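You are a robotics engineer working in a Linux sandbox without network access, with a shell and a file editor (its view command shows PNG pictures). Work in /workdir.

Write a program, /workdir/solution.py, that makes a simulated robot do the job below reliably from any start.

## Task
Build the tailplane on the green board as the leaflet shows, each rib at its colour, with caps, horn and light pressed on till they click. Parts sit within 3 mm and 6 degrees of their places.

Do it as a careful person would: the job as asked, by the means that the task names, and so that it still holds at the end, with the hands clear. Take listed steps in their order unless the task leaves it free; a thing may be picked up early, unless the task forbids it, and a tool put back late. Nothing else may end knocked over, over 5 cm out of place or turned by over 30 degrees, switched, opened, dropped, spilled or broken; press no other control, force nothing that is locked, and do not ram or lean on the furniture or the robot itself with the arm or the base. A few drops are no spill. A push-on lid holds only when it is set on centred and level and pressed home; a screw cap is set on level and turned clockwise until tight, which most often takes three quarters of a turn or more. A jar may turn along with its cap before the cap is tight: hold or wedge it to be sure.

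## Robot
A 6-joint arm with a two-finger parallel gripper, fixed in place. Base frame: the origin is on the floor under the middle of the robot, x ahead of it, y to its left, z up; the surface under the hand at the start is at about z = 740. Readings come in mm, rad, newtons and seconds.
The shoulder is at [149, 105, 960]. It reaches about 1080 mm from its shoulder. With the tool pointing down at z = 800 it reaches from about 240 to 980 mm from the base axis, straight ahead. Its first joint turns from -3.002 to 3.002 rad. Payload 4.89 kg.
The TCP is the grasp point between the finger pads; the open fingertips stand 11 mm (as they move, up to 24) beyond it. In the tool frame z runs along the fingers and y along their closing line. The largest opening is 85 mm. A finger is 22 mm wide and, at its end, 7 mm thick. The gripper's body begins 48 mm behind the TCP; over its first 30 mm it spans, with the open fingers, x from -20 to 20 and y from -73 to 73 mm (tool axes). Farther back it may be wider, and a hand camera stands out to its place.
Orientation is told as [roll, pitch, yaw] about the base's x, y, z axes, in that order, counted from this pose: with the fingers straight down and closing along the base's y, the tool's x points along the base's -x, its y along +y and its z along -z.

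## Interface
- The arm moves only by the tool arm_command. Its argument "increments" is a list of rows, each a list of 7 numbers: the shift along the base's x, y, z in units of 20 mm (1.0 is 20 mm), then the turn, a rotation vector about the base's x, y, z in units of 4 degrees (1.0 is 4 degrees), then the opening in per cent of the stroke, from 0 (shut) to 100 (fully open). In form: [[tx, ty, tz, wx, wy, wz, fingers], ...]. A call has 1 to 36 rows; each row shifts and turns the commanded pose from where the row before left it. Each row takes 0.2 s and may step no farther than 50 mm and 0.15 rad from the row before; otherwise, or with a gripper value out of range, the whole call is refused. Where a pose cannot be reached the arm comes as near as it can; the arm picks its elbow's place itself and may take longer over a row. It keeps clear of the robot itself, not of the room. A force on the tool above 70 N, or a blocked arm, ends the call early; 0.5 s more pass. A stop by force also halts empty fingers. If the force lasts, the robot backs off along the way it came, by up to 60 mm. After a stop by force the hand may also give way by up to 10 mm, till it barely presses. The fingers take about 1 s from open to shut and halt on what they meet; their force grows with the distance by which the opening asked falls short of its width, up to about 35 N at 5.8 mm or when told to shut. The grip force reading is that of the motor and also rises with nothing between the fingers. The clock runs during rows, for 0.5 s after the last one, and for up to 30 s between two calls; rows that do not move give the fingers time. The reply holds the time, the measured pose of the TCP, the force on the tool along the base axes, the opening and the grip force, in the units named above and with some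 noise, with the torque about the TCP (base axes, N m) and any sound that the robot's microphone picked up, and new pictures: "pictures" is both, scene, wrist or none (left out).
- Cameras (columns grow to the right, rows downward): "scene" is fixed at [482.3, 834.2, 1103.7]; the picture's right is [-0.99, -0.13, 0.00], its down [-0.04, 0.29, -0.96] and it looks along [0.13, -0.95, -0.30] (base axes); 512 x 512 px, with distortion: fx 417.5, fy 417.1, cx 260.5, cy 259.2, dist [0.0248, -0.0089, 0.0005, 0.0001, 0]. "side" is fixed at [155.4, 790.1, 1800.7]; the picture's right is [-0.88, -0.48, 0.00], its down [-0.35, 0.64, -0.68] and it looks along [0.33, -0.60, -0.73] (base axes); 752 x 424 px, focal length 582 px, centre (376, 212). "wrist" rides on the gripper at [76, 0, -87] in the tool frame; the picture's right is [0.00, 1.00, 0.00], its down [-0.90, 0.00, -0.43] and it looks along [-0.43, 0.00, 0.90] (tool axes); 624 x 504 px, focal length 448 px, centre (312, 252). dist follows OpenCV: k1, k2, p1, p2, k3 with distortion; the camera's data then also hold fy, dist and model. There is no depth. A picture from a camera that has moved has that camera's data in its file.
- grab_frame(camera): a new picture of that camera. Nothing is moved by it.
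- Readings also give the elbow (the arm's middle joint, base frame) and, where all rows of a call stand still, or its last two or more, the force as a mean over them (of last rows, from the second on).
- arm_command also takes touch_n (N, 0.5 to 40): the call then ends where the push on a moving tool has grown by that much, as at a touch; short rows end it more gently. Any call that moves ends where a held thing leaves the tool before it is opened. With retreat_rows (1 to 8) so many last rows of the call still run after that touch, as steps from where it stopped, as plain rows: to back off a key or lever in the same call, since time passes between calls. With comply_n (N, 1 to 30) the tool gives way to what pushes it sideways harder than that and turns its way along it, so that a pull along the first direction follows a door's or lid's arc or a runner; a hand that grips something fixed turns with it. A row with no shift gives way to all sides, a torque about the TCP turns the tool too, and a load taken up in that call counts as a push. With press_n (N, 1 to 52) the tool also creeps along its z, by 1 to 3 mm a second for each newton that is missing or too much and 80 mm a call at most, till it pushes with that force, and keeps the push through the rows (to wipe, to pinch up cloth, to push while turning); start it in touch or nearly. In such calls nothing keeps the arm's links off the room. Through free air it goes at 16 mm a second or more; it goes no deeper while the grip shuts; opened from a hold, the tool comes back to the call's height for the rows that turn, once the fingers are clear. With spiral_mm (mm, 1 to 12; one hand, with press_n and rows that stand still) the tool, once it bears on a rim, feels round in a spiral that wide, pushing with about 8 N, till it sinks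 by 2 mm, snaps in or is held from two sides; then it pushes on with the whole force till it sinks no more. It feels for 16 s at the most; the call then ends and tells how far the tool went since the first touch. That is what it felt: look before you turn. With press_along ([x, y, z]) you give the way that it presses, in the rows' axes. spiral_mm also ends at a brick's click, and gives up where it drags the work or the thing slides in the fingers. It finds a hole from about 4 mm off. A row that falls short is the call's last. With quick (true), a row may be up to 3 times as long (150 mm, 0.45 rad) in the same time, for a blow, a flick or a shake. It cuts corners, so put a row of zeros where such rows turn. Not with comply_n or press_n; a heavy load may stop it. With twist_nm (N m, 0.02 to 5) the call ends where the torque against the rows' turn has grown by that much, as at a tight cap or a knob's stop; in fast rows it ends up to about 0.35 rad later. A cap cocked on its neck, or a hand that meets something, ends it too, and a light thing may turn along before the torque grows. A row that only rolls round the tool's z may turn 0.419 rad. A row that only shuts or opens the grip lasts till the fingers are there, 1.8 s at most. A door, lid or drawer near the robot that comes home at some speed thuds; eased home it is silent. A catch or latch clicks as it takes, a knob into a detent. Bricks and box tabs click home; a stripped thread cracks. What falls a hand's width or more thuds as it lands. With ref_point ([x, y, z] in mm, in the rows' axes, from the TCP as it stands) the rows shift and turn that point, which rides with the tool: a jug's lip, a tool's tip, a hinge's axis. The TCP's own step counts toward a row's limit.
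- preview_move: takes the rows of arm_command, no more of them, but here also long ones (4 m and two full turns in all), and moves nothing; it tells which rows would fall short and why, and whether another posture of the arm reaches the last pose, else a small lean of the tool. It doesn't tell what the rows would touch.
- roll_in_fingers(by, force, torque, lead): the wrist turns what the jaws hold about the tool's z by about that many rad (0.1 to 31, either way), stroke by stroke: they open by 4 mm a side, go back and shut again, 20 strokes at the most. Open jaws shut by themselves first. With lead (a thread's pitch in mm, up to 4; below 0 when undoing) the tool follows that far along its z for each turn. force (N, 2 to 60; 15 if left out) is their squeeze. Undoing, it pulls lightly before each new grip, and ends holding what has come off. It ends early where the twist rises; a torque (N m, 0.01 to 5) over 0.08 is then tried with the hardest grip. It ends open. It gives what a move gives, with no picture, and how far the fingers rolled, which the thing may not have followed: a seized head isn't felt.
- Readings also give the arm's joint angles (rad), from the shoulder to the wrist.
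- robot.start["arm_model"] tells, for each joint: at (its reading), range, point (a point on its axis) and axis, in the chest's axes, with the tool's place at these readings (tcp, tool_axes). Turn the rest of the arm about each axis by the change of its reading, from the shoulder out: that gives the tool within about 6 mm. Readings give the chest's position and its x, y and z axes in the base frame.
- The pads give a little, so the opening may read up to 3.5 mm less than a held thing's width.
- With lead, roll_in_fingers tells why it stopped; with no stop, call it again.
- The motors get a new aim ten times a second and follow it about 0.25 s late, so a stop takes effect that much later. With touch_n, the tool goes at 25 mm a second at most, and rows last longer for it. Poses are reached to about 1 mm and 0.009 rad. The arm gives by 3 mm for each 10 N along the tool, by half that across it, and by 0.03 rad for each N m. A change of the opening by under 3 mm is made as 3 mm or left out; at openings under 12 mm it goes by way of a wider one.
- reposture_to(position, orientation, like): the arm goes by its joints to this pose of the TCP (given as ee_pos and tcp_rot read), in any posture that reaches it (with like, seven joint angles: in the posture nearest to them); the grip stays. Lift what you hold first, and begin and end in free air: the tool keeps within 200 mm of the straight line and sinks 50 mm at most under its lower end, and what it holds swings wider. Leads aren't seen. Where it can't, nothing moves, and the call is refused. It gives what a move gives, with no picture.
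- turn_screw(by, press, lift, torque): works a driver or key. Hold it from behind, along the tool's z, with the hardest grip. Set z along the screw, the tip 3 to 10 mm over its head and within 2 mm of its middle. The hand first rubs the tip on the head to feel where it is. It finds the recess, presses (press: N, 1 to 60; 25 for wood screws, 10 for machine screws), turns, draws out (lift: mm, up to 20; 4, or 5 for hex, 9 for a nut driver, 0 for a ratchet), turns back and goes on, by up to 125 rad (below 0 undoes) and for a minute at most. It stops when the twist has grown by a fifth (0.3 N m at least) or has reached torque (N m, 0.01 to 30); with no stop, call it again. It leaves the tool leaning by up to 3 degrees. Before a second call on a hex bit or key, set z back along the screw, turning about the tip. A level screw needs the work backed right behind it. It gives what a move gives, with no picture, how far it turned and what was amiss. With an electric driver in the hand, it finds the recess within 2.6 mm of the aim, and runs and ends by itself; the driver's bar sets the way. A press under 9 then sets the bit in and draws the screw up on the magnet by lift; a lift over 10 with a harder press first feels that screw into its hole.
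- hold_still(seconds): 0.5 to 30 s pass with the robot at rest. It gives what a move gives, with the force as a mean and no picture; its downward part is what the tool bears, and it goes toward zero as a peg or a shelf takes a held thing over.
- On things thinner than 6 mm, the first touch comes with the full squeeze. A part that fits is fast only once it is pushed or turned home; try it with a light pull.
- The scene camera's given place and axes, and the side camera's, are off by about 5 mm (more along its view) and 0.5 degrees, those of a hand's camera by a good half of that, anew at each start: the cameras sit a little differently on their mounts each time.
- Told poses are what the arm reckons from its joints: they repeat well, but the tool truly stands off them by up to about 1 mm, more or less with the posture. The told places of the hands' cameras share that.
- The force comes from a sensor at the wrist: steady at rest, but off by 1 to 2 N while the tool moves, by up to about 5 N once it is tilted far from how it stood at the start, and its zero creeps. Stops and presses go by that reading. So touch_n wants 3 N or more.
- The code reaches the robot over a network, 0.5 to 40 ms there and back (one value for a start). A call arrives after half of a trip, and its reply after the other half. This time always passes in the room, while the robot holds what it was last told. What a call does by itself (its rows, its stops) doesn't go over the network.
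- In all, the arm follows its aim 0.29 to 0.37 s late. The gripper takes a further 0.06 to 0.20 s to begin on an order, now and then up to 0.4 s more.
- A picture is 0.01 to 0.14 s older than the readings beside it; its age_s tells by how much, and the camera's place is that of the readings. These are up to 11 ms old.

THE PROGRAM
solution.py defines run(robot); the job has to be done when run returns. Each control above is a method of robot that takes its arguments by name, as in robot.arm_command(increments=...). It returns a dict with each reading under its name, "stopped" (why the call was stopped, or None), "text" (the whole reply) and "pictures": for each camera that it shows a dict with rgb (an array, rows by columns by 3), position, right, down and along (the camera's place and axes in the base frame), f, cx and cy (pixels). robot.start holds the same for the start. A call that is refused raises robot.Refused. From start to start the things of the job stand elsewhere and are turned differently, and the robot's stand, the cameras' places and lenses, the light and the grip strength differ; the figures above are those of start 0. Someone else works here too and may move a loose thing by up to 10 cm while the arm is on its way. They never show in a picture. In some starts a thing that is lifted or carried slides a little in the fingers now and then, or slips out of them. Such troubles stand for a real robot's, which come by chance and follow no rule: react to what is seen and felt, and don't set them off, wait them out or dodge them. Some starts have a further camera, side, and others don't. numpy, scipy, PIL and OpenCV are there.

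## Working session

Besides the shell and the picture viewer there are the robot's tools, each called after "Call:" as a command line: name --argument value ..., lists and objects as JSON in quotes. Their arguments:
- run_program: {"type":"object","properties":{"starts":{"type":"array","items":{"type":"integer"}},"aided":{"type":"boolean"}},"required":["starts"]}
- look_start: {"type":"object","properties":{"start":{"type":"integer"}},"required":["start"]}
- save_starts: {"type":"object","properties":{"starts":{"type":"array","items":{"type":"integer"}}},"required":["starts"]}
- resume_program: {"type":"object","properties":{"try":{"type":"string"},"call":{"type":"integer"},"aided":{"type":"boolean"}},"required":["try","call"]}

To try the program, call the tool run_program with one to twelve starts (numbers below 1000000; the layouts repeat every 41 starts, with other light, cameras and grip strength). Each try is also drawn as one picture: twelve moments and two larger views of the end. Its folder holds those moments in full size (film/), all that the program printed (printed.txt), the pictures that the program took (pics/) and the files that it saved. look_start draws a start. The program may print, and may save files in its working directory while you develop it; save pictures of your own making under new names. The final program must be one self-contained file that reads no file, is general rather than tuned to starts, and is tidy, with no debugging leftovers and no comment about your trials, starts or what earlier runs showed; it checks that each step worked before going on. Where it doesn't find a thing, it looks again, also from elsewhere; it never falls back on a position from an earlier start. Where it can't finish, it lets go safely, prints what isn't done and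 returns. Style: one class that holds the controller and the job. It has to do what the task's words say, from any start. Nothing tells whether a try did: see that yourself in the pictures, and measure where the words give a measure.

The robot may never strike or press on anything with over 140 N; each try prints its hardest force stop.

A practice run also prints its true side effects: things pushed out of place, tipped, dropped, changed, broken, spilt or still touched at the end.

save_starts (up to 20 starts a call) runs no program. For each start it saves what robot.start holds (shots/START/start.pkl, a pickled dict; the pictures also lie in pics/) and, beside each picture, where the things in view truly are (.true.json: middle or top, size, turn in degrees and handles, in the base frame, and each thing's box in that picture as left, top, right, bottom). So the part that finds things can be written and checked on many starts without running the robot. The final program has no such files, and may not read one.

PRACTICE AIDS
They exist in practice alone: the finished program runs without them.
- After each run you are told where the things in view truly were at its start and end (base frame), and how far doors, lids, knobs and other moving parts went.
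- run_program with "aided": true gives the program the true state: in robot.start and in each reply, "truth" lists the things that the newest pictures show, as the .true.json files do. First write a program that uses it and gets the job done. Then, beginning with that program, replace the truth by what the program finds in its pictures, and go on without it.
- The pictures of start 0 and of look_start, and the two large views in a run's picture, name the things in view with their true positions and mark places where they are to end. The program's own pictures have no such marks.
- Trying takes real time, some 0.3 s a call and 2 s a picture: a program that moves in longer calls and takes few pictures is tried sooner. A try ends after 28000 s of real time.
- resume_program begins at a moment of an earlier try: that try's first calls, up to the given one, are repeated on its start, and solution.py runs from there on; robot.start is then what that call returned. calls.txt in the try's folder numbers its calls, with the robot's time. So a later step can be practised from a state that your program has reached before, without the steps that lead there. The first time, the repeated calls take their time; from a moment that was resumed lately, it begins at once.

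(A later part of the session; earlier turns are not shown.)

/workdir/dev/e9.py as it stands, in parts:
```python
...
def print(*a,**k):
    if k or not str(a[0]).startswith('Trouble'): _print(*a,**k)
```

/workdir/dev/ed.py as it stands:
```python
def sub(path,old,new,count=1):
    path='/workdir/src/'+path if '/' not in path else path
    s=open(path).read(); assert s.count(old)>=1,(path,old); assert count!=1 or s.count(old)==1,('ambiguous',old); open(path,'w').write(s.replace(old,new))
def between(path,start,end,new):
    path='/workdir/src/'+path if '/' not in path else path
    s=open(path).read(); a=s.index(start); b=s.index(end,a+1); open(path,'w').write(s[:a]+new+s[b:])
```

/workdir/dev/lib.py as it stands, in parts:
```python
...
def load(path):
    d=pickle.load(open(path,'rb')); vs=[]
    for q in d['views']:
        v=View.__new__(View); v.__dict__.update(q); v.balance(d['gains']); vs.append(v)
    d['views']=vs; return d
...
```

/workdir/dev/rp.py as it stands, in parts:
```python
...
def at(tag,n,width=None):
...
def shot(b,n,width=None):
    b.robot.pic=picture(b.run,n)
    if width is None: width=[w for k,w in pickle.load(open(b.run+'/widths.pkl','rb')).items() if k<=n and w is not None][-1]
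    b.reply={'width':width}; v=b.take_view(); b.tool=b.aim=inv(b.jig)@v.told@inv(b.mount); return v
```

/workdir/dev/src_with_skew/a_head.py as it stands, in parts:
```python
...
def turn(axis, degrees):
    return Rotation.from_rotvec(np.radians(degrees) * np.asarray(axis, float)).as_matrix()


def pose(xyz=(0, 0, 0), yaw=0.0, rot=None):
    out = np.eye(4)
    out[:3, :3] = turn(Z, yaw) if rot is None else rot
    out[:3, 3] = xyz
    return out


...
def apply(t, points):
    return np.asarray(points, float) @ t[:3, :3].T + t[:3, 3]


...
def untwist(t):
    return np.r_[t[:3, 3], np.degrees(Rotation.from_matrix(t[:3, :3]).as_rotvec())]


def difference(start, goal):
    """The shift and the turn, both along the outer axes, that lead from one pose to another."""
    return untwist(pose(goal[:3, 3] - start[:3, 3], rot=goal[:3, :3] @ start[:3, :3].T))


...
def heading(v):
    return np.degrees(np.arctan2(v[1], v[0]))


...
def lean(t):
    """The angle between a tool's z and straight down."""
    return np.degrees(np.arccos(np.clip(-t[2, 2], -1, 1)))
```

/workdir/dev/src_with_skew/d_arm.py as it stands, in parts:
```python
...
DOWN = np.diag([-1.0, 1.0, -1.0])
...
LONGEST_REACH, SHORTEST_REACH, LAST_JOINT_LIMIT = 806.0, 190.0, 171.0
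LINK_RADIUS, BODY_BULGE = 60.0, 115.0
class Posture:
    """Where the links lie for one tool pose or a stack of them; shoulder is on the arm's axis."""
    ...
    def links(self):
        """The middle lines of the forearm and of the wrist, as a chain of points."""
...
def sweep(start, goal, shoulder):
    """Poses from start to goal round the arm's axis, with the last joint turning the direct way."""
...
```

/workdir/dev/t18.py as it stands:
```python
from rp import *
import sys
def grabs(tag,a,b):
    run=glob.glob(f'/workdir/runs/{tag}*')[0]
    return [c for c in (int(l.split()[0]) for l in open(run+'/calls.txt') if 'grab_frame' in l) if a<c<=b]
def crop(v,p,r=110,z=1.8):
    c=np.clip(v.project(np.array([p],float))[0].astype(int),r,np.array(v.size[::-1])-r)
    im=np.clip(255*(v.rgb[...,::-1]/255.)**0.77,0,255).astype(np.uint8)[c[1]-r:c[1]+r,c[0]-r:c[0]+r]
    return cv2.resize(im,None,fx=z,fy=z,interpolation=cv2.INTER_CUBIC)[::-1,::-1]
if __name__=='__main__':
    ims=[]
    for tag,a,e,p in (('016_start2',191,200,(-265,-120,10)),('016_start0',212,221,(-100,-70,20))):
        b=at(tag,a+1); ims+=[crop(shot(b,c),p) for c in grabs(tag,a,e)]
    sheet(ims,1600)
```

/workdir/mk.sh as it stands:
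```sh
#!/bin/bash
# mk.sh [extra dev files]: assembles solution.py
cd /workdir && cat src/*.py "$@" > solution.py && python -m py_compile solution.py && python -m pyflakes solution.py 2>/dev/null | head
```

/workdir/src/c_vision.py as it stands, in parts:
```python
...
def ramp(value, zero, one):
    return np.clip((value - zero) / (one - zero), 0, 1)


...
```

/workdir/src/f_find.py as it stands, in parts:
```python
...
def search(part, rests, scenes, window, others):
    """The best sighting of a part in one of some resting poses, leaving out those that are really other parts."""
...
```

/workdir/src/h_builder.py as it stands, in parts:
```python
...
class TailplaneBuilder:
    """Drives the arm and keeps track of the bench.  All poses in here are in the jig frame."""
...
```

View /workdir/runs/029_start24/film.png

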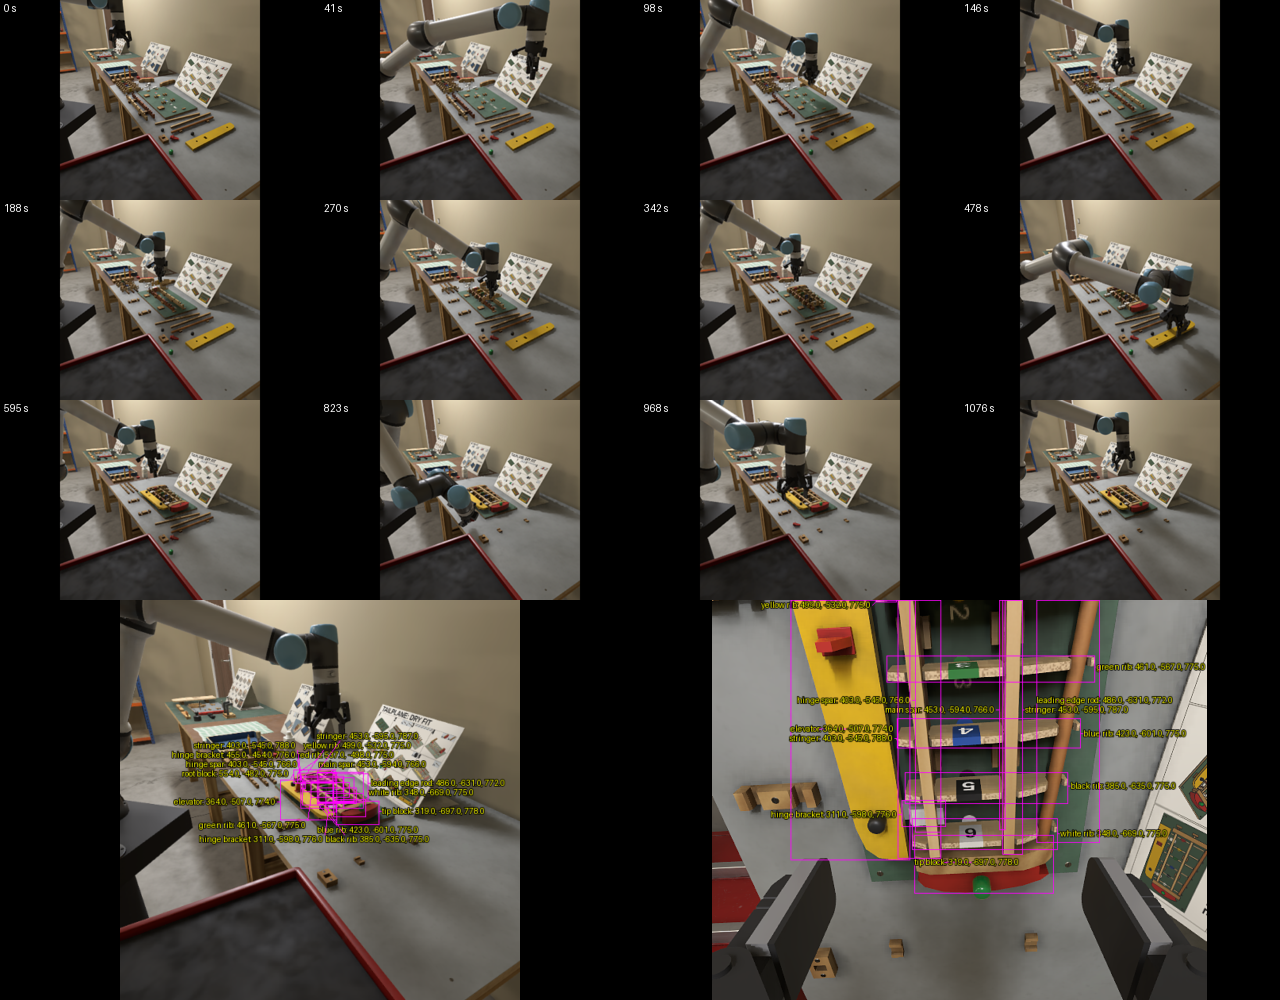

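```bash
cd /workdir; awk '/== horn/,0' runs/029_start24/log.txt | grep -v -E "^ +#4(0[0-9]|1[0-8]) \{" | sed 's/out of reach, approached as far as the arm can/OOR/' | cut -c1-290 | head -60; grep -A14 "== tip block" runs/029_start17/log.txt | cut -c1-200 | head -16;  grep -A12 "== root block" runs/029_start23/log.txt | cut -c1-200 | head -14
```

```text
== horn (after #374, t=768)
   plan cost 4.4 w 24 open 38 tip [ 0.  -4.   3.7] lean 2 2  goal [ 215.7 -214.    -2.6   78.2   78.2   63.1] 8.4s
   #376 confirm sup 0.70 col 1.00 [-0.1  0.6 -0.   0.  -0.  -1.1]
   #381 took w 24.0
   #383 gauge sup 0.69 col 1.00 [-1.1  0.   1.9  0.1 -1.6 -0. ] +- [0.7 0.1 0.9 0.8 0.5 0.4] w 24.0 0.3s
      #386 {'touch_n': 9} tcp [ 218.8 -214.6   16.8] F [-1.  -0.1  0.5] T [  3. -14.   2.] w 24.0  
   lower drop 0 short -1.4 off [-0.1 -0.5 -1.4  0.1 -0.3  0.1]
== horn (after #388, t=801)
   plan cost 21.3 w 24 open 38 tip [ 0.   2.  -0.8] lean 52 50  goal [ 226.  -214.    -2.6   -0.    -0.  -180. ] 3.1s
   #390 confirm sup 0.74 col 1.00 [-1.4 -0.8  0.  -0.  -0.  -0.1]
   #397 took w 24.0
      #398 {} tcp [ 229.9 -222.6   48.4] F [-2.  -0.1 -1.3] T [ 16. -11. -10.] w 24.0  OOR: row 15 (row 15: the arm would meet the robot's body; short by 8.0 mm and 0.07 rad)
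   #399 gauge sup 0.72 col 1.00 [-1.5  0.1  1.8  0.4  0.9 -0.5] +- [0.5 0.1 0.7 0.8 1.8 0.6] w 24.0 0.3s
   lower drop 3 short 19.8 off [ -7.6   4.3  15.4 -39.9  64.2 -32.1]
      #419 {} tcp [ 230.4 -223.3   47.3] F [-1.9  0.1 -1.6] T [ 16.  -9. -10.] w 32.8  OOR: row 2 (row 2: the arm would meet the robot's body; short by 10.0 mm and 0.0 rad)
== horn (after #419, t=843)
   plan cost 0.5 w 6 open 20 tip [ 0.   0.  10.5] lean 0 1  goal [-49.8 -87.2  29.1   0.9   1.  -89.9] 0.2s
      #420 {} tcp [ 230.3 -209.7   47.3] F [-1.6 -0.3 -1.2] T [ 18.  -4. -13.] w 20.0  OOR: row 12 (row 12: the arm would meet the robot's body; short by 1.0 mm and 0.105 rad)
   !! #421 confirm: the horn is not where it was 
      support 0.16 colour 1.00
   !! #421 take: the horn is not where it was 
      #422 {} tcp [ 230.3 -209.7   47.4] F [-1.6 -0.5 -1.2] T [ 21.  -6. -16.] w 20.0  OOR: row 1 (row 1: the arm would meet the robot's body; short by 19.0 mm and 0.0 rad)
   find_again horn [ 226. -214.    8.]
   #430 locate horn              0.74 [ 235. -205.   -5.] up [0.0, 0.98, -0.21] yaw 111 5s
   #439 locate horn              0.72 [ 234. -205.   -5.] up [0.0, 0.98, -0.21] yaw 111 0s
== horn (after #439, t=898)
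   plan cost 21.3 w 24 open 38 tip [ 0.   2.  -0.8] lean 52 50  goal [ 226.  -214.    -2.6   -0.    -0.  -180. ] 2.4s
   #441 confirm sup 0.74 col 1.00 [-0.1  0.  -0.  -0.  -0.  -0.2]
   #448 took w 24.0
      #449 {} tcp [ 233.4 -220.7   36.9] F [-1.5  0.1 -1. ] T [ 10. -11.  -5.] w 24.0  OOR: row 18 (row 18: the arm would meet the robot's body; short by 1.0 mm and 0.087 rad)
   #450 gauge sup 0.77 col 1.00 [-1.4  0.6  1.3  0.2  1.2 -0.4] +- [0.5 0.1 0.7 0.8 1.5 0.6] w 24.0 0.2s
      #451 {} tcp [ 233.3 -220.7   36.8] F [-1.6 -0.1 -1. ] T [ 12. -13.  -6.] w 24.0  OOR: row 1 (row 1: the arm would meet the robot's body; short by 2.0 mm and 0.122 rad)
      #452 {} tcp [ 233.3 -220.7   36.8] F [-1.5 -0.1 -0.7] T [ 10. -13.  -6.] w 24.0  
      #453 {} tcp [ 233.3 -220.7   36.8] F [-1.4  0.1 -0.7] T [  7. -13.  -4.] w 24.0  OOR: row 1 (row 1: the arm would meet the robot's body; short by 3.0 mm and 0.122 rad)
      #454 {} tcp [ 233.3 -220.7   36.8] F [-1.3 -0.1 -0.8] T [ 10. -11.  -5.] w 24.0  OOR: row 1 (row 1: the arm would meet the robot's body; short by 3.0 mm and 0.122 rad)
      #455 {'touch_n': 9} tcp [ 233.5 -220.5   25.2] F [-1.2  0.4 -0.4] T [  1. -13.  -2.] w 24.0  
      #456 {} tcp [ 233.3 -220.3   23.2] F [-1.7  0.3 -0.5] T [  4. -18.  -5.] w 24.0  
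      #457 {'touch_n': 9} tcp [ 233.5 -220.4   25.1] F [-1.5  0.2 -0.9] T [  6. -12.  -5.] w 24.0  
      #458 {} tcp [ 233.5 -220.2   23.1] F [-1.3  0.2 -0.9] T [  6. -11.  -4.] w 24.0  
      #459 {'touch_n': 9} tcp [ 233.4 -220.3   25.1] F [-1.2  0.2 -0.9] T [ 6. -8. -4.] w 24.0  
      #460 {} tcp [ 233.4 -220.4   22.8] F [-1.5 -0.2 -0.8] T [ 11. -13.  -8.] w 24.0  
      #461 {'touch_n': 9} tcp [ 233.4 -220.5   25. ] F [-1.6 -0.4 -0.7] T [ 11. -16. -11.] w 24.0  
      #462 {} tcp [ 233.3 -220.2   22.9] F [-1.3 -0.2 -0.7] T [ 11. -11.  -8.] w 24.0  
      #463 {'touch_n': 9} tcp [ 233.3 -220.5   25.1] F [-1.2 -0.1 -0.9] T [10. -7. -7.] w 24.0  
      #464 {} tcp [ 233.3 -220.5   23.1] F [-1.4 -0.1 -0.8] T [  9. -12.  -6.] w 24.0  
      #465 {'touch_n': 9} tcp [ 233.4 -220.5   25.1] F [-1.5  0.2 -1.4] T [  7. -10.  -6.] w 24.0  
      #466 {} tcp [ 233.1 -220.6   23. ] F [-1.3  0.5 -0.6] T [  1. -13.  -3.] w 24.0  
      #467 {'touch_n': 9} tcp [ 233.2 -220.2   25.1] F [-1.5  0.2 -1.3] T [ 9. -9. -6.] w 24.0  
      #468 {} tcp [ 233.1 -220.3   23. ] F [-1.9  0.6 -0.9] T [  1. -17.  -4.] w 24.0  
   lower drop 3 short 8.6 off [ -2.1   7.2   4.8 -32.1  45.1 -18.7]
      #470 {} tcp [ 233.4 -220.4   36.3] F [-1.5 -0.4 -1. ] T [ 13. -11.  -8.] w 32.8  OOR: row 2 (row 2: the arm would meet the robot's body; short by 10.0 mm and 0.0 rad)
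== horn (after #470, t=943)
   plan cost 0.5 w 6 open 20 tip [ 0.   0.  10.5] lean 0 1  goal [-49.8 -87.2  29.1   0.9   1.  -89.9] 0.2s
   !! #472 confirm: the horn is not where it was 
      support 0.04 colour 0.03
   !! #472 take: the horn is not where it was 
   find_again horn [ 226. -214.    8.]
   #481 locate horn              0.78 [ 233. -185.   -5.] up [-0.0, 0.98, -0.21] yaw 152 4s
   #490 locate horn              0.79 [ 233. -185.   -5.] up [-0.0, 0.98, -0.21] yaw 152 0s
== horn (after #490, t=998)
== tip block (after #169, t=336)
   plan cost 5.0 w 51 open 65 tip [  4.  -15.4   7.5] lean 20 20  goal [-337.7  -49.5  -12.     0.     0.   180. ] 3.6s
   #171 confirm sup 0.72 col 1.00 [ 0.3  0.8  0.1  0.  -0.   0.1]
   !! #179 take: the fingers missed the tip block [0.0, 65.3, 65.3]
   find_again tip block [-405.4  152.7    8. ]
   #184 locate tip block         0.82 [-385.  242.    8.] up [0.0, 0.0, 1.0] yaw -99 1s
== tip block (after #184, t=365)
   plan cost 18.1 w 51 open 65 tip [ 16.  -15.4  19.5] lean 50 50  goal [-374.3  -18.5  -12.     0.     0.     0. ] 2.3s
   #186 confirm sup 0.71 col 1.00 [ 0.4  0.3 -0.  -0.  -0.   0.2]
   #191 took w 50.4
   #193 gauge sup 0.65 col 1.00 [-0.1  0.4 -0.4  0.4  0.2  0.2] +- [0.1 0.1 0.1 0.1 0.1 0.1] w 50.4 0.7s
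      #196 {'touch_n': 9} tcp [-343.2  -32.7   21. ] F [-0.1  1.4  5.3] T [-44.   1.  14.] w 50.4  
   lower drop 0 short 0.5 off [-0.9  0.7  0.7  0.2  0.2  0.1]
== tip block (after #198, t=396)
   plan cost 12.2 w 51 open 65 tip [  4.  -15.4  22.5] lean 0 0  goal [151.   0.   6.   0.   0.  90.] 0.3s
   #201 confirm sup 0.80 col 1.00 [-0.8  1.   0.   0.   0.   0.2]
== root block (after #175, t=341)
   plan cost 9.0 w 20 open 34 tip [20.   0.  23.5] lean 0 0  goal [-151.    0.    6.    0.    0.   90.] 0.9s
   #177 confirm sup 0.50 col 1.00 [ 0.9 -0.1  0.  -0.   0.  -0.1]
      #180 {'touch_n': 7} tcp [-324.    57.9   38.9] F [1.2 0.2 0.6] T [ 1. 15.  2.] w 34.4 stopped in row 11: touch 
   !! #180 take: the fingers met something beside the root block 
   find_again root block [-323.3   65.2    5. ]
   #189 locate root block        0.81 [-291.   21.    5.] up [-0.0, -0.0, 1.0] yaw 84 1s
== root block (after #189, t=377)
   plan cost 9.0 w 20 open 34 tip [20.   0.  23.5] lean 0 0  goal [-151.    0.    6.    0.    0.   90.] 0.4s
   #191 confirm sup 0.51 col 1.00 [ 0.7  0.2 -0.  -0.   0.   0.1]
   #196 took w 19.9
   #198 gauge sup 0.82 col 1.00 [ 0.  -0.1 -0.  -0.1 -0.   0. ] +- [0.1 0.1 0.4 0.5 0.2 0.1] w 19.9 0.4s
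   offset board sup 0.69 col 1.00 [ 0.1  0.1  0.1  0.  -0.   0. ]
      #201 {'touch_n': 9} tcp [-151.4   19.4   61.4] F [ 0.5  0.1 -0.2] T [6. 7. 2.] w 19.9  
```

```bash
cd /workdir; grep -l preview dev/*.py; grep -h -o "(row [0-9]*: [^;]*" runs/0[12]*/log.txt | sed 's/row [0-9]*//' | sort | uniq -c; grep -c "robot's body" runs/0[12]*/log.txt | grep -v ":0"; sed -n 395,400p runs/029_start24/calls.txt | cut -c1-200; cd dev; cat > /tmp/a.py <<'EOF'
from t18 import *
b=at('029_start24',388); p=b.P['horn']; print(untwist(b.jig), b.shoulder, apply(b.jig,b.shoulder))
for c in (390,399,421,441,450):
    shot(b,c); P=Posture(b.tool,b.shoulder); L=apply(b.jig,P.links()); print(c,'tcp',apply(b.jig,b.tool[:3,3]).round(),'lean %.0f'%lean(b.tool),'roll %.0f'%P.roll,'fore out %.0f z %.0f'%(P.forearm@P.outward,P.forearm[2]),L.round().astype(int).tolist())
EOF
PYTHONPATH=.:$PYTHONPATH python /tmp/a.py; for f in $(grep -l preview *.py); do echo $f; cat $f | cut -c1-220; done | head -60
```

```text
      1 (: joint 3 at its end (1 is at the shoulder)
     13 (: the arm would meet the robot's body
runs/019_start6/log.txt:1
runs/029_start24/log.txt:12
395 815.6 s arm_command
396 817.0 s arm_command
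397 818.3 s arm_command
398 822.1 s arm_command
399 822.1 s grab_frame
400 823.3 s arm_command
[ 427.93 -569.35  752.5    -0.     -0.   -134.9 ] [-143.62 -662.5   207.5 ] [ 60.   0. 960.]
390 tcp [  30. -665.  857.] lean 52 roll 16 fore out 741 z 122 [[-70, -338, 1183], [-206, -691, 1082], [-81, -739, 1082], [-105, -800, 1006], [-60, -756, 957]]
399 tcp [ 108. -575.  801.] lean 42 roll -18 fore out 508 z 65 [[-34, -220, 1311], [-139, -467, 1025], [-16, -520, 1025], [-51, -602, 982], [1, -593, 922]]
421 tcp [ 117. -584.  800.] lean 51 roll 34 fore out 521 z 47 [[-47, -235, 1298], [-156, -474, 1007], [-34, -530, 1007], [-69, -606, 953], [-8, -599, 903]]
441 tcp [ 115. -597.  857.] lean 52 roll 8 fore out 698 z 123 [[-8, -325, 1225], [-83, -683, 1083], [48, -710, 1083], [36, -771, 1005], [62, -714, 956]]
450 tcp [ 108. -579.  789.] lean 36 roll -34 fore out 474 z 53 [[-27, -212, 1318], [-121, -439, 1013], [3, -490, 1013], [-33, -579, 986], [13, -579, 921]]
```

```bash
cd /workdir/dev; cat > e11.py <<'EOF'

def _build(b):
    out=[]
    for sign in (-1,1):
      for z in (770,880,1050):
        for r in (330,400,470,540,610,680,750,820):
            t0=b.jig@b.tool; h0=heading(t0[:3,3]-(60,0,0)); P=[t0]
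            for h in [h0,sign*30]+list(sign*np.arange(60,160,3.0)): P.append(pose(np.array([60,0,z])+r*turn(Z,h)[:,0],rot=turn(Z,h)@DOWN))
            ch=[difference(p,q) for p,q in zip(P,P[1:])]; rows=[[*c[:3]/20,*c[3:]/4,100] for c in ch][:36]
            try: rep=b.robot.r.preview_move(increments=np.array(rows).tolist()); out.append((sign,z,r,P,rep['text']))
            except Exception as e: out.append((sign,z,r,P,'ERR '+str(e)))
    _pickle.dump(out,open('prev.pkl','wb'))
TailplaneBuilder.build=_build
EOF
cd ..; ./mk.sh dev/dbg.py dev/e11.py
```

```text
(no output)
```

Call:
run_program --starts '[24]'

```text
start 24: the program ran to its end; ended at 3 s after 50 calls; force stops 0; side effects: none; picture: runs/030_start24/film.png
truly, at the start (base frame, mm): main spar middle [279.0, -421.0, 758.0], turned -135.0 degrees; hinge spar middle [310.0, -452.0, 758.0], turned -135.0 degrees; red rib middle [587.0, -228.0, 761.0], turned -135.0 degrees; yellow rib middle [507.0, -305.0, 761.0], turned -135.0 degrees; green rib middle [636.0, -172.0, 761.0], turned -135.0 degrees; blue rib middle [555.0, -249.0, 761.0], turned -135.0 degrees; black rib middle [606.0, -195.0, 761.0], turned -135.0 degrees; white rib middle [525.0, -272.0, 761.0], turned -135.0 degrees; root block middle [735.0, -521.0, 757.0], turned -123.0 degrees; tip block middle [758.0, -317.0, 760.0], turned 25.0 degrees; hinge bracket middle [656.0, -366.0, 754.0], turned -100.0 degrees; hinge bracket middle [593.0, -427.0, 754.0], turned -138.0 degrees; elevator middle [122.0, -892.0, 746.0], turned -43.0 degrees; stringer middle [223.0, -705.0, 745.0], turned -52.0 degrees; stringer middle [230.0, -778.0, 745.0], turned -44.0 degrees; leading edge rod middle [183.0, -793.0,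 750.0], turned -45.0 degrees
truly, at the end (base frame, mm): main spar middle [279.0, -421.0, 758.0], turned -135.0 degrees; hinge spar middle [310.0, -452.0, 758.0], turned -135.0 degrees; red rib middle [587.0, -228.0, 761.0], turned -135.0 degrees; yellow rib middle [507.0, -305.0, 761.0], turned -135.0 degrees; green rib middle [636.0, -172.0, 761.0], turned -135.0 degrees; blue rib middle [555.0, -249.0, 761.0], turned -135.0 degrees; black rib middle [606.0, -195.0, 761.0], turned -135.0 degrees; white rib middle [525.0, -272.0, 761.0], turned -135.0 degrees; root block middle [735.0, -521.0, 757.0], turned -123.0 degrees; tip block middle [758.0, -317.0, 760.0], turned 25.0 degrees; hinge bracket middle [656.0, -366.0, 754.0], turned -100.0 degrees; hinge bracket middle [593.0, -427.0, 754.0], turned -138.0 degrees; elevator middle [122.0, -892.0, 746.0], turned -43.0 degrees; stringer middle [223.0, -705.0, 745.0], turned -52.0 degrees; stringer middle [230.0, -778.0, 745.0], turned -44.0 degrees; leading edge rod middle [183.0, -793.0, 750.0], turned -45.0 degrees
Not in place: main spar, hinge spar, red rib, yellow rib, green rib, blue rib, black rib, white rib, root block, tip block, root bracket, tip bracket, elevator, root cap, tip cap, front stringer, rear stringer, leading edge rod, light, horn.
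```

```bash
cd /workdir/dev; cat > /tmp/a.py <<'EOF'
from lib import *
D=pickle.load(open('/workdir/runs/030_start24/prev.pkl','rb')); print(D[0][4][:700]); sh=np.array([60,0,960.])
for sign,z,r,P,t in D:
    m=re.search(r'row (\d+): ([^;]*)',t)
    if not m: print(sign,z,r,'ok',t[-60:].replace('\n',' ') if r==330 else ''); continue
    k=int(m[1]); Q=Posture(P[k],sh); L=Q.links(); print(sign,z,r,'row',k,m[2][-12:],'h %.0f swing %.0f'%(heading(P[k][:3,3]-sh),heading(Q.outward)),'elbow',L[0].round(),'fore',L[1].round(),'elev %.0f'%np.degrees(np.arctan2(L[0][2]-960,(L[0]-sh)@Q.outward)),Q.reachable)
EOF
PYTHONPATH=.:$PYTHONPATH python /tmp/a.py; for f in ../runs/0{2[1-9]}*/log.txt; do head -1 $f | cut -c1-60 | grep calib; done | awk '{print $NF, $0}' | cut -c1-80 | sort | uniq | head -0; python - <<'EOF'
import glob,json,pickle,numpy as np
print(sorted(glob.glob('/workdir/shots/*')))
EOF
```

```text
would fall short: row 11, 12, 13, 14, 15, 16, 17, 18, 19, 20, 21, 22, 23, 24, 25, 26, 27, 28, 29, 30, 31, 32, 33, 34, 35, 36 (row 11: the arm would meet the robot's body; short by 6.0 mm and 0.017 rad; no clear posture reaches the last pose from here)
-1 770 330 row 11 robot's body h -84 swing -108 elbow [  40.  -62. 1380.] fore [  -2. -192. 1012.] elev 81 False
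-1 770 400 row 13 robot's body h -90 swing -110 elbow [  22. -108. 1369.] fore [ -33. -261. 1012.] elev 74 True
-1 770 470 row 14 robot's body h -93 swing -110 elbow [   7. -150. 1354.] fore [ -57. -330. 1012.] elev 68 True
-1 770 540 row 15 robot's body h -96 swing -110 elbow [ -10. -188. 1335.] fore [ -87. -397. 1012.] elev 62 True
-1 770 610 row 17 robot's body h -102 swing -115 elbow [ -40. -219. 1310.] fore [-147. -450. 1012.] elev 56 True
-1 770 680 row 19 robot's body h -108 swing -119 elbow [ -77. -244. 1280.] fore [-218. -494. 1012.] elev 49 True
-1 770 750 row 23 robot's body h -120 swing -130 elbow [-146. -244. 1241.] fore [-353. -487. 1012.] elev 41 True
-1 770 820 row 30 robot's body h -141 swing -150 elbow [-252. -177. 1188.] fore [-556. -350. 1012.] elev 32 True
-1 880 330 row 12 robot's body h -87 swing -111 elbow [  96.   93. 1373.] fore [ -12. -188. 1122.] elev 104 True
-1 880 400 row 13 robot's body h -90 swing -110 elbow [  65.   13. 1385.] fore [ -33. -261. 1122.] elev 92 True
-1 880 470 row 16 robot's body h -99 swing -116 elbow [  36.  -51. 1381.] fore [ -91. -316. 1122.] elev 82 True
-1 880 540 row 16 robot's body h -99 swing -113 elbow [  13. -108. 1368.] fore [-108. -388. 1122.] elev 74 True
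-1 880 610 row 16 robot's body h -99 swing -112 elbow [  -4. -162. 1348.] fore [-123. -460. 1122.] elev 66 True
-1 880 680 row 17 robot's body h -102 swing -113 elbow [ -30. -209. 1319.] fore [-165. -520. 1122.] elev 58 True
-1 880 750 row 19 robot's body h -108 swing -118 elbow [ -72. -246. 1280.] fore [-242. -562. 1122.] elev 49 True
-1 880 820 row 30 robot's body h -141 swing -150 elbow [-228. -164. 1226.] fore [-556. -350. 1122.] elev 39 True
-1 1050 330 row 12 robot's body h -87 swing -111 elbow [ 127.  175. 1341.] fore [ -12. -188. 1292.] elev 116 True
-1 1050 400 row 12 robot's body h -87 swing -107 elbow [  91.  103. 1371.] fore [ -19. -265. 1292.] elev 105 True
-1 1050 470 row 16 robot's body h -99 swing -116 elbow [  73.   28. 1384.] fore [ -91. -316. 1292.] elev 94 True
-1 1050 540 row 17 robot's body h -102 swing -116 elbow [  41.  -37. 1383.] fore [-128. -379. 1292.] elev 84 True
-1 1050 610 row 16 robot's body h -99 swing -112 elbow [  19. -103. 1370.] fore [-123. -460. 1292.] elev 75 True
-1 1050 680 row 16 robot's body h -99 swing -110 elbow [  -2. -167. 1346.] fore [-137. -531. 1292.] elev 65 True
-1 1050 750 row 18 robot's body h -105 swing -115 elbow [ -45. -223. 1306.] fore [-213. -577. 1292.] elev 55 True
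-1 1050 820 row 22 robot's body h -117 swing -126 elbow [-130. -258. 1239.] fore [-361. -571. 1292.] elev 41 True
1 770 330 row 33 robot's body h 150 swing 126 elbow [  21.   53. 1380.] fore [ -59.  163. 1012.] elev 81 False
1 770 400 row 32 robot's body h 147 swing 127 elbow [ -10.   91. 1369.] fore [-108.  220. 1012.] elev 74 True
1 770 470 row 31 robot's body h 144 swing 127 elbow [ -37.  126. 1354.] fore [-153.  278. 1012.] elev 68 True
1 770 540 row 30 robot's body h 141 swing 127 elbow [ -60.  161. 1335.] fore [-192.  340. 1012.] elev 62 True
1 770 610 row 29 robot's body h 138 swing 125 elbow [ -79.  196. 1310.] fore [-226.  404. 1012.] elev 56 True
1 770 680 row 29 robot's body h 138 swing 127 elbow [-107.  225. 1280.] fore [-278.  455. 1012.] elev 49 True
1 770 750 row 28 robot's body h 135 swing 125 elbow [-122.  262. 1241.] fore [-303.  524. 1012.] elev 41 True
1 770 820 row 28 robot's body h 135 swing 126 elbow [-149.  292. 1188.] fore [-353.  577. 1012.] elev 32 True
1 880 330 row 17 robot's body h 102 swing 78 elbow [  39.  -97. 1373.] fore [ 102.  197. 1122.] elev 104 True
1 880 400 row 27 robot's body h 132 swing 112 elbow [  65.  -13. 1385.] fore [ -46.  256. 1122.] elev 92 True
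1 880 470 row 30 robot's body h 141 swing 124 elbow [  28.   46. 1381.] fore [-138.  289. 1122.] elev 82 True
1 880 540 row 30 robot's body h 141 swing 127 elbow [ -10.   95. 1368.] fore [-192.  340. 1122.] elev 74 True
1 880 610 row 30 robot's body h 141 swing 128 elbow [ -48.  137. 1348.] fore [-247.  388. 1122.] elev 66 True
1 880 680 row 29 robot's body h 138 swing 127 elbow [ -76.  183. 1319.] fore [-278.  455. 1122.] elev 58 True
1 880 750 row 28 robot's body h 135 swing 125 elbow [ -99.  230. 1280.] fore [-303.  524. 1122.] elev 49 True
1 880 820 row 28 robot's body h 135 swing 126 elbow [-133.  269. 1226.] fore [-353.  577. 1122.] elev 39 True
1 1050 330 row 3 robot's body h 60 swing 36 elbow [ -91. -110. 1341.] fore [ 223.  119. 1292.] elev 116 True
1 1050 400 row 15 robot's body h 96 swing 76 elbow [  35. -104. 1371.] fore [ 125.  269. 1292.] elev 105 True
1 1050 470 row 24 robot's body h 123 swing 106 elbow [  69.  -29. 1384.] fore [ -39.  336. 1292.] elev 94 True
1 1050 540 row 29 robot's body h 138 swing 124 elbow [  37.   35. 1383.] fore [-174.  352. 1292.] elev 84 True
1 1050 610 row 30 robot's body h 141 swing 128 elbow [  -9.   87. 1370.] fore [-247.  388. 1292.] elev 75 True
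1 1050 680 row 29 robot's body h 138 swing 127 elbow [ -46.  143. 1346.] fore [-278.  455. 1292.] elev 65 True
1 1050 750 row 29 robot's body h 138 swing 128 elbow [ -91.  195. 1306.] fore [-330.  505. 1292.] elev 55 True
1 1050 820 row 28 robot's body h 135 swing 126 elbow [-127.  261. 1239.] fore [-353.  577. 1292.] elev 41 True
['/workdir/shots/0', '/workdir/shots/1', '/workdir/shots/10', '/workdir/shots/11', '/workdir/shots/12', '/workdir/shots/13', '/workdir/shots/14', '/workdir/shots/15', '/workdir/shots/16', '/workdir/shots/17', '/workdir/shots/18', '/workdir/shots/19', '/workdir/shots/2', '/workdir/shots/20', '/workdir/shots/21', '/workdir/shots/22', '/workdir/shots/23', '/workdir/shots/24', '/workdir/shots/25', '/workdir/shots/26', '/workdir/shots/27', '/workdir/shots/3', '/workdir/shots/4', '/workdir/shots/5', '/workdir/shots/6', '/workdir/shots/7', '/workdir/shots/8', '/workdir/shots/9']head: cannot open '../runs/0{2[1-9]}*/log.txt' for reading: No such file or directory
```

```bash
cd /workdir/dev; cat > /tmp/e.py <<'EOF'
from ed import *
between('d_arm.py','''        shortest = SHORTEST_REACH''','''def sweep(''','''        ahead, above = np.sum(self.forearm * self.outward, -1), self.forearm[..., 2]
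        bend = np.arccos(np.minimum((self.stretch ** 2 + 425 ** 2 - 392 ** 2) / (2 * 425 * self.stretch), 1))
        self.rise = np.arctan2(above, ahead) + bend
        clears_body = ((ahead > SHORTEST_REACH + BODY_BULGE * ramp(above, 80, -40))
                       & (np.degrees(swing) + towards > SWING_LIMIT - np.maximum(58 - np.degrees(self.rise), 0)))
        self.reachable = clears_body & (self.stretch < LONGEST_REACH) & (np.abs(self.roll) < LAST_JOINT_LIMIT)

    def links(self):
        """The middle lines of the forearm and of the wrist, as a chain of points."""
        elbow = 425 * (np.cos(self.rise) * self.outward + np.sin(self.rise) * Z)
        return self.shoulder + np.array([elbow, self.forearm, self.forearm + 134 * self.side,
                                         self.wrist, self.wrist + 80 * self.along])


''')
EOF
grep -n "shoulder" ../src/*.py | wc -l; grep -n "shoulder" ../src/*.py | grep -v "self.shoulder[,)]" | grep -v "shoulder[,)]" | cut -c1-170
```

```text
75
../src/d_arm.py:10:    """Where the links lie for one tool pose or a stack of them; shoulder is on the arm's axis."""
../src/d_arm.py:14:        self.wrist = tool[..., :3, 3] - 242.2 * self.along - shoulder
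../src/d_arm.py:34:        return self.shoulder + np.array([elbow, self.forearm, self.forearm + 134 * self.side,
../src/d_arm.py:41:        offset = tool[:3, 3] - shoulder
../src/d_arm.py:54:        tool = pose(shoulder + swing @ (now[1], 0, now[2]))
../src/f_find.py:17:    xs, ys = (at + np.arange(-1200, 1201, cell) for at in shoulder[:2])
../src/f_find.py:25:    within = np.abs(np.hypot(xs - shoulder[0], ys[:, None] - shoulder[1]) - 700) < 300
../src/h_builder.py:48:    def shoulder(self):
../src/h_builder.py:232:        targets = [guess[:3, 3]] + [self.shoulder * (1, 1, 0) + 720 * turn(Z, outward + side)[:, 0]
../src/h_builder.py:415:        off_reach = np.abs(np.hypot(*(low + spots * cell - self.shoulder[:2]).T) - 600)
../src/h_builder.py:437:        aloft = shifted(part.pose, 150 * Z + 200 * unit((self.shoulder - part.pose[:3, 3]) * (1, 1, 0)))
```

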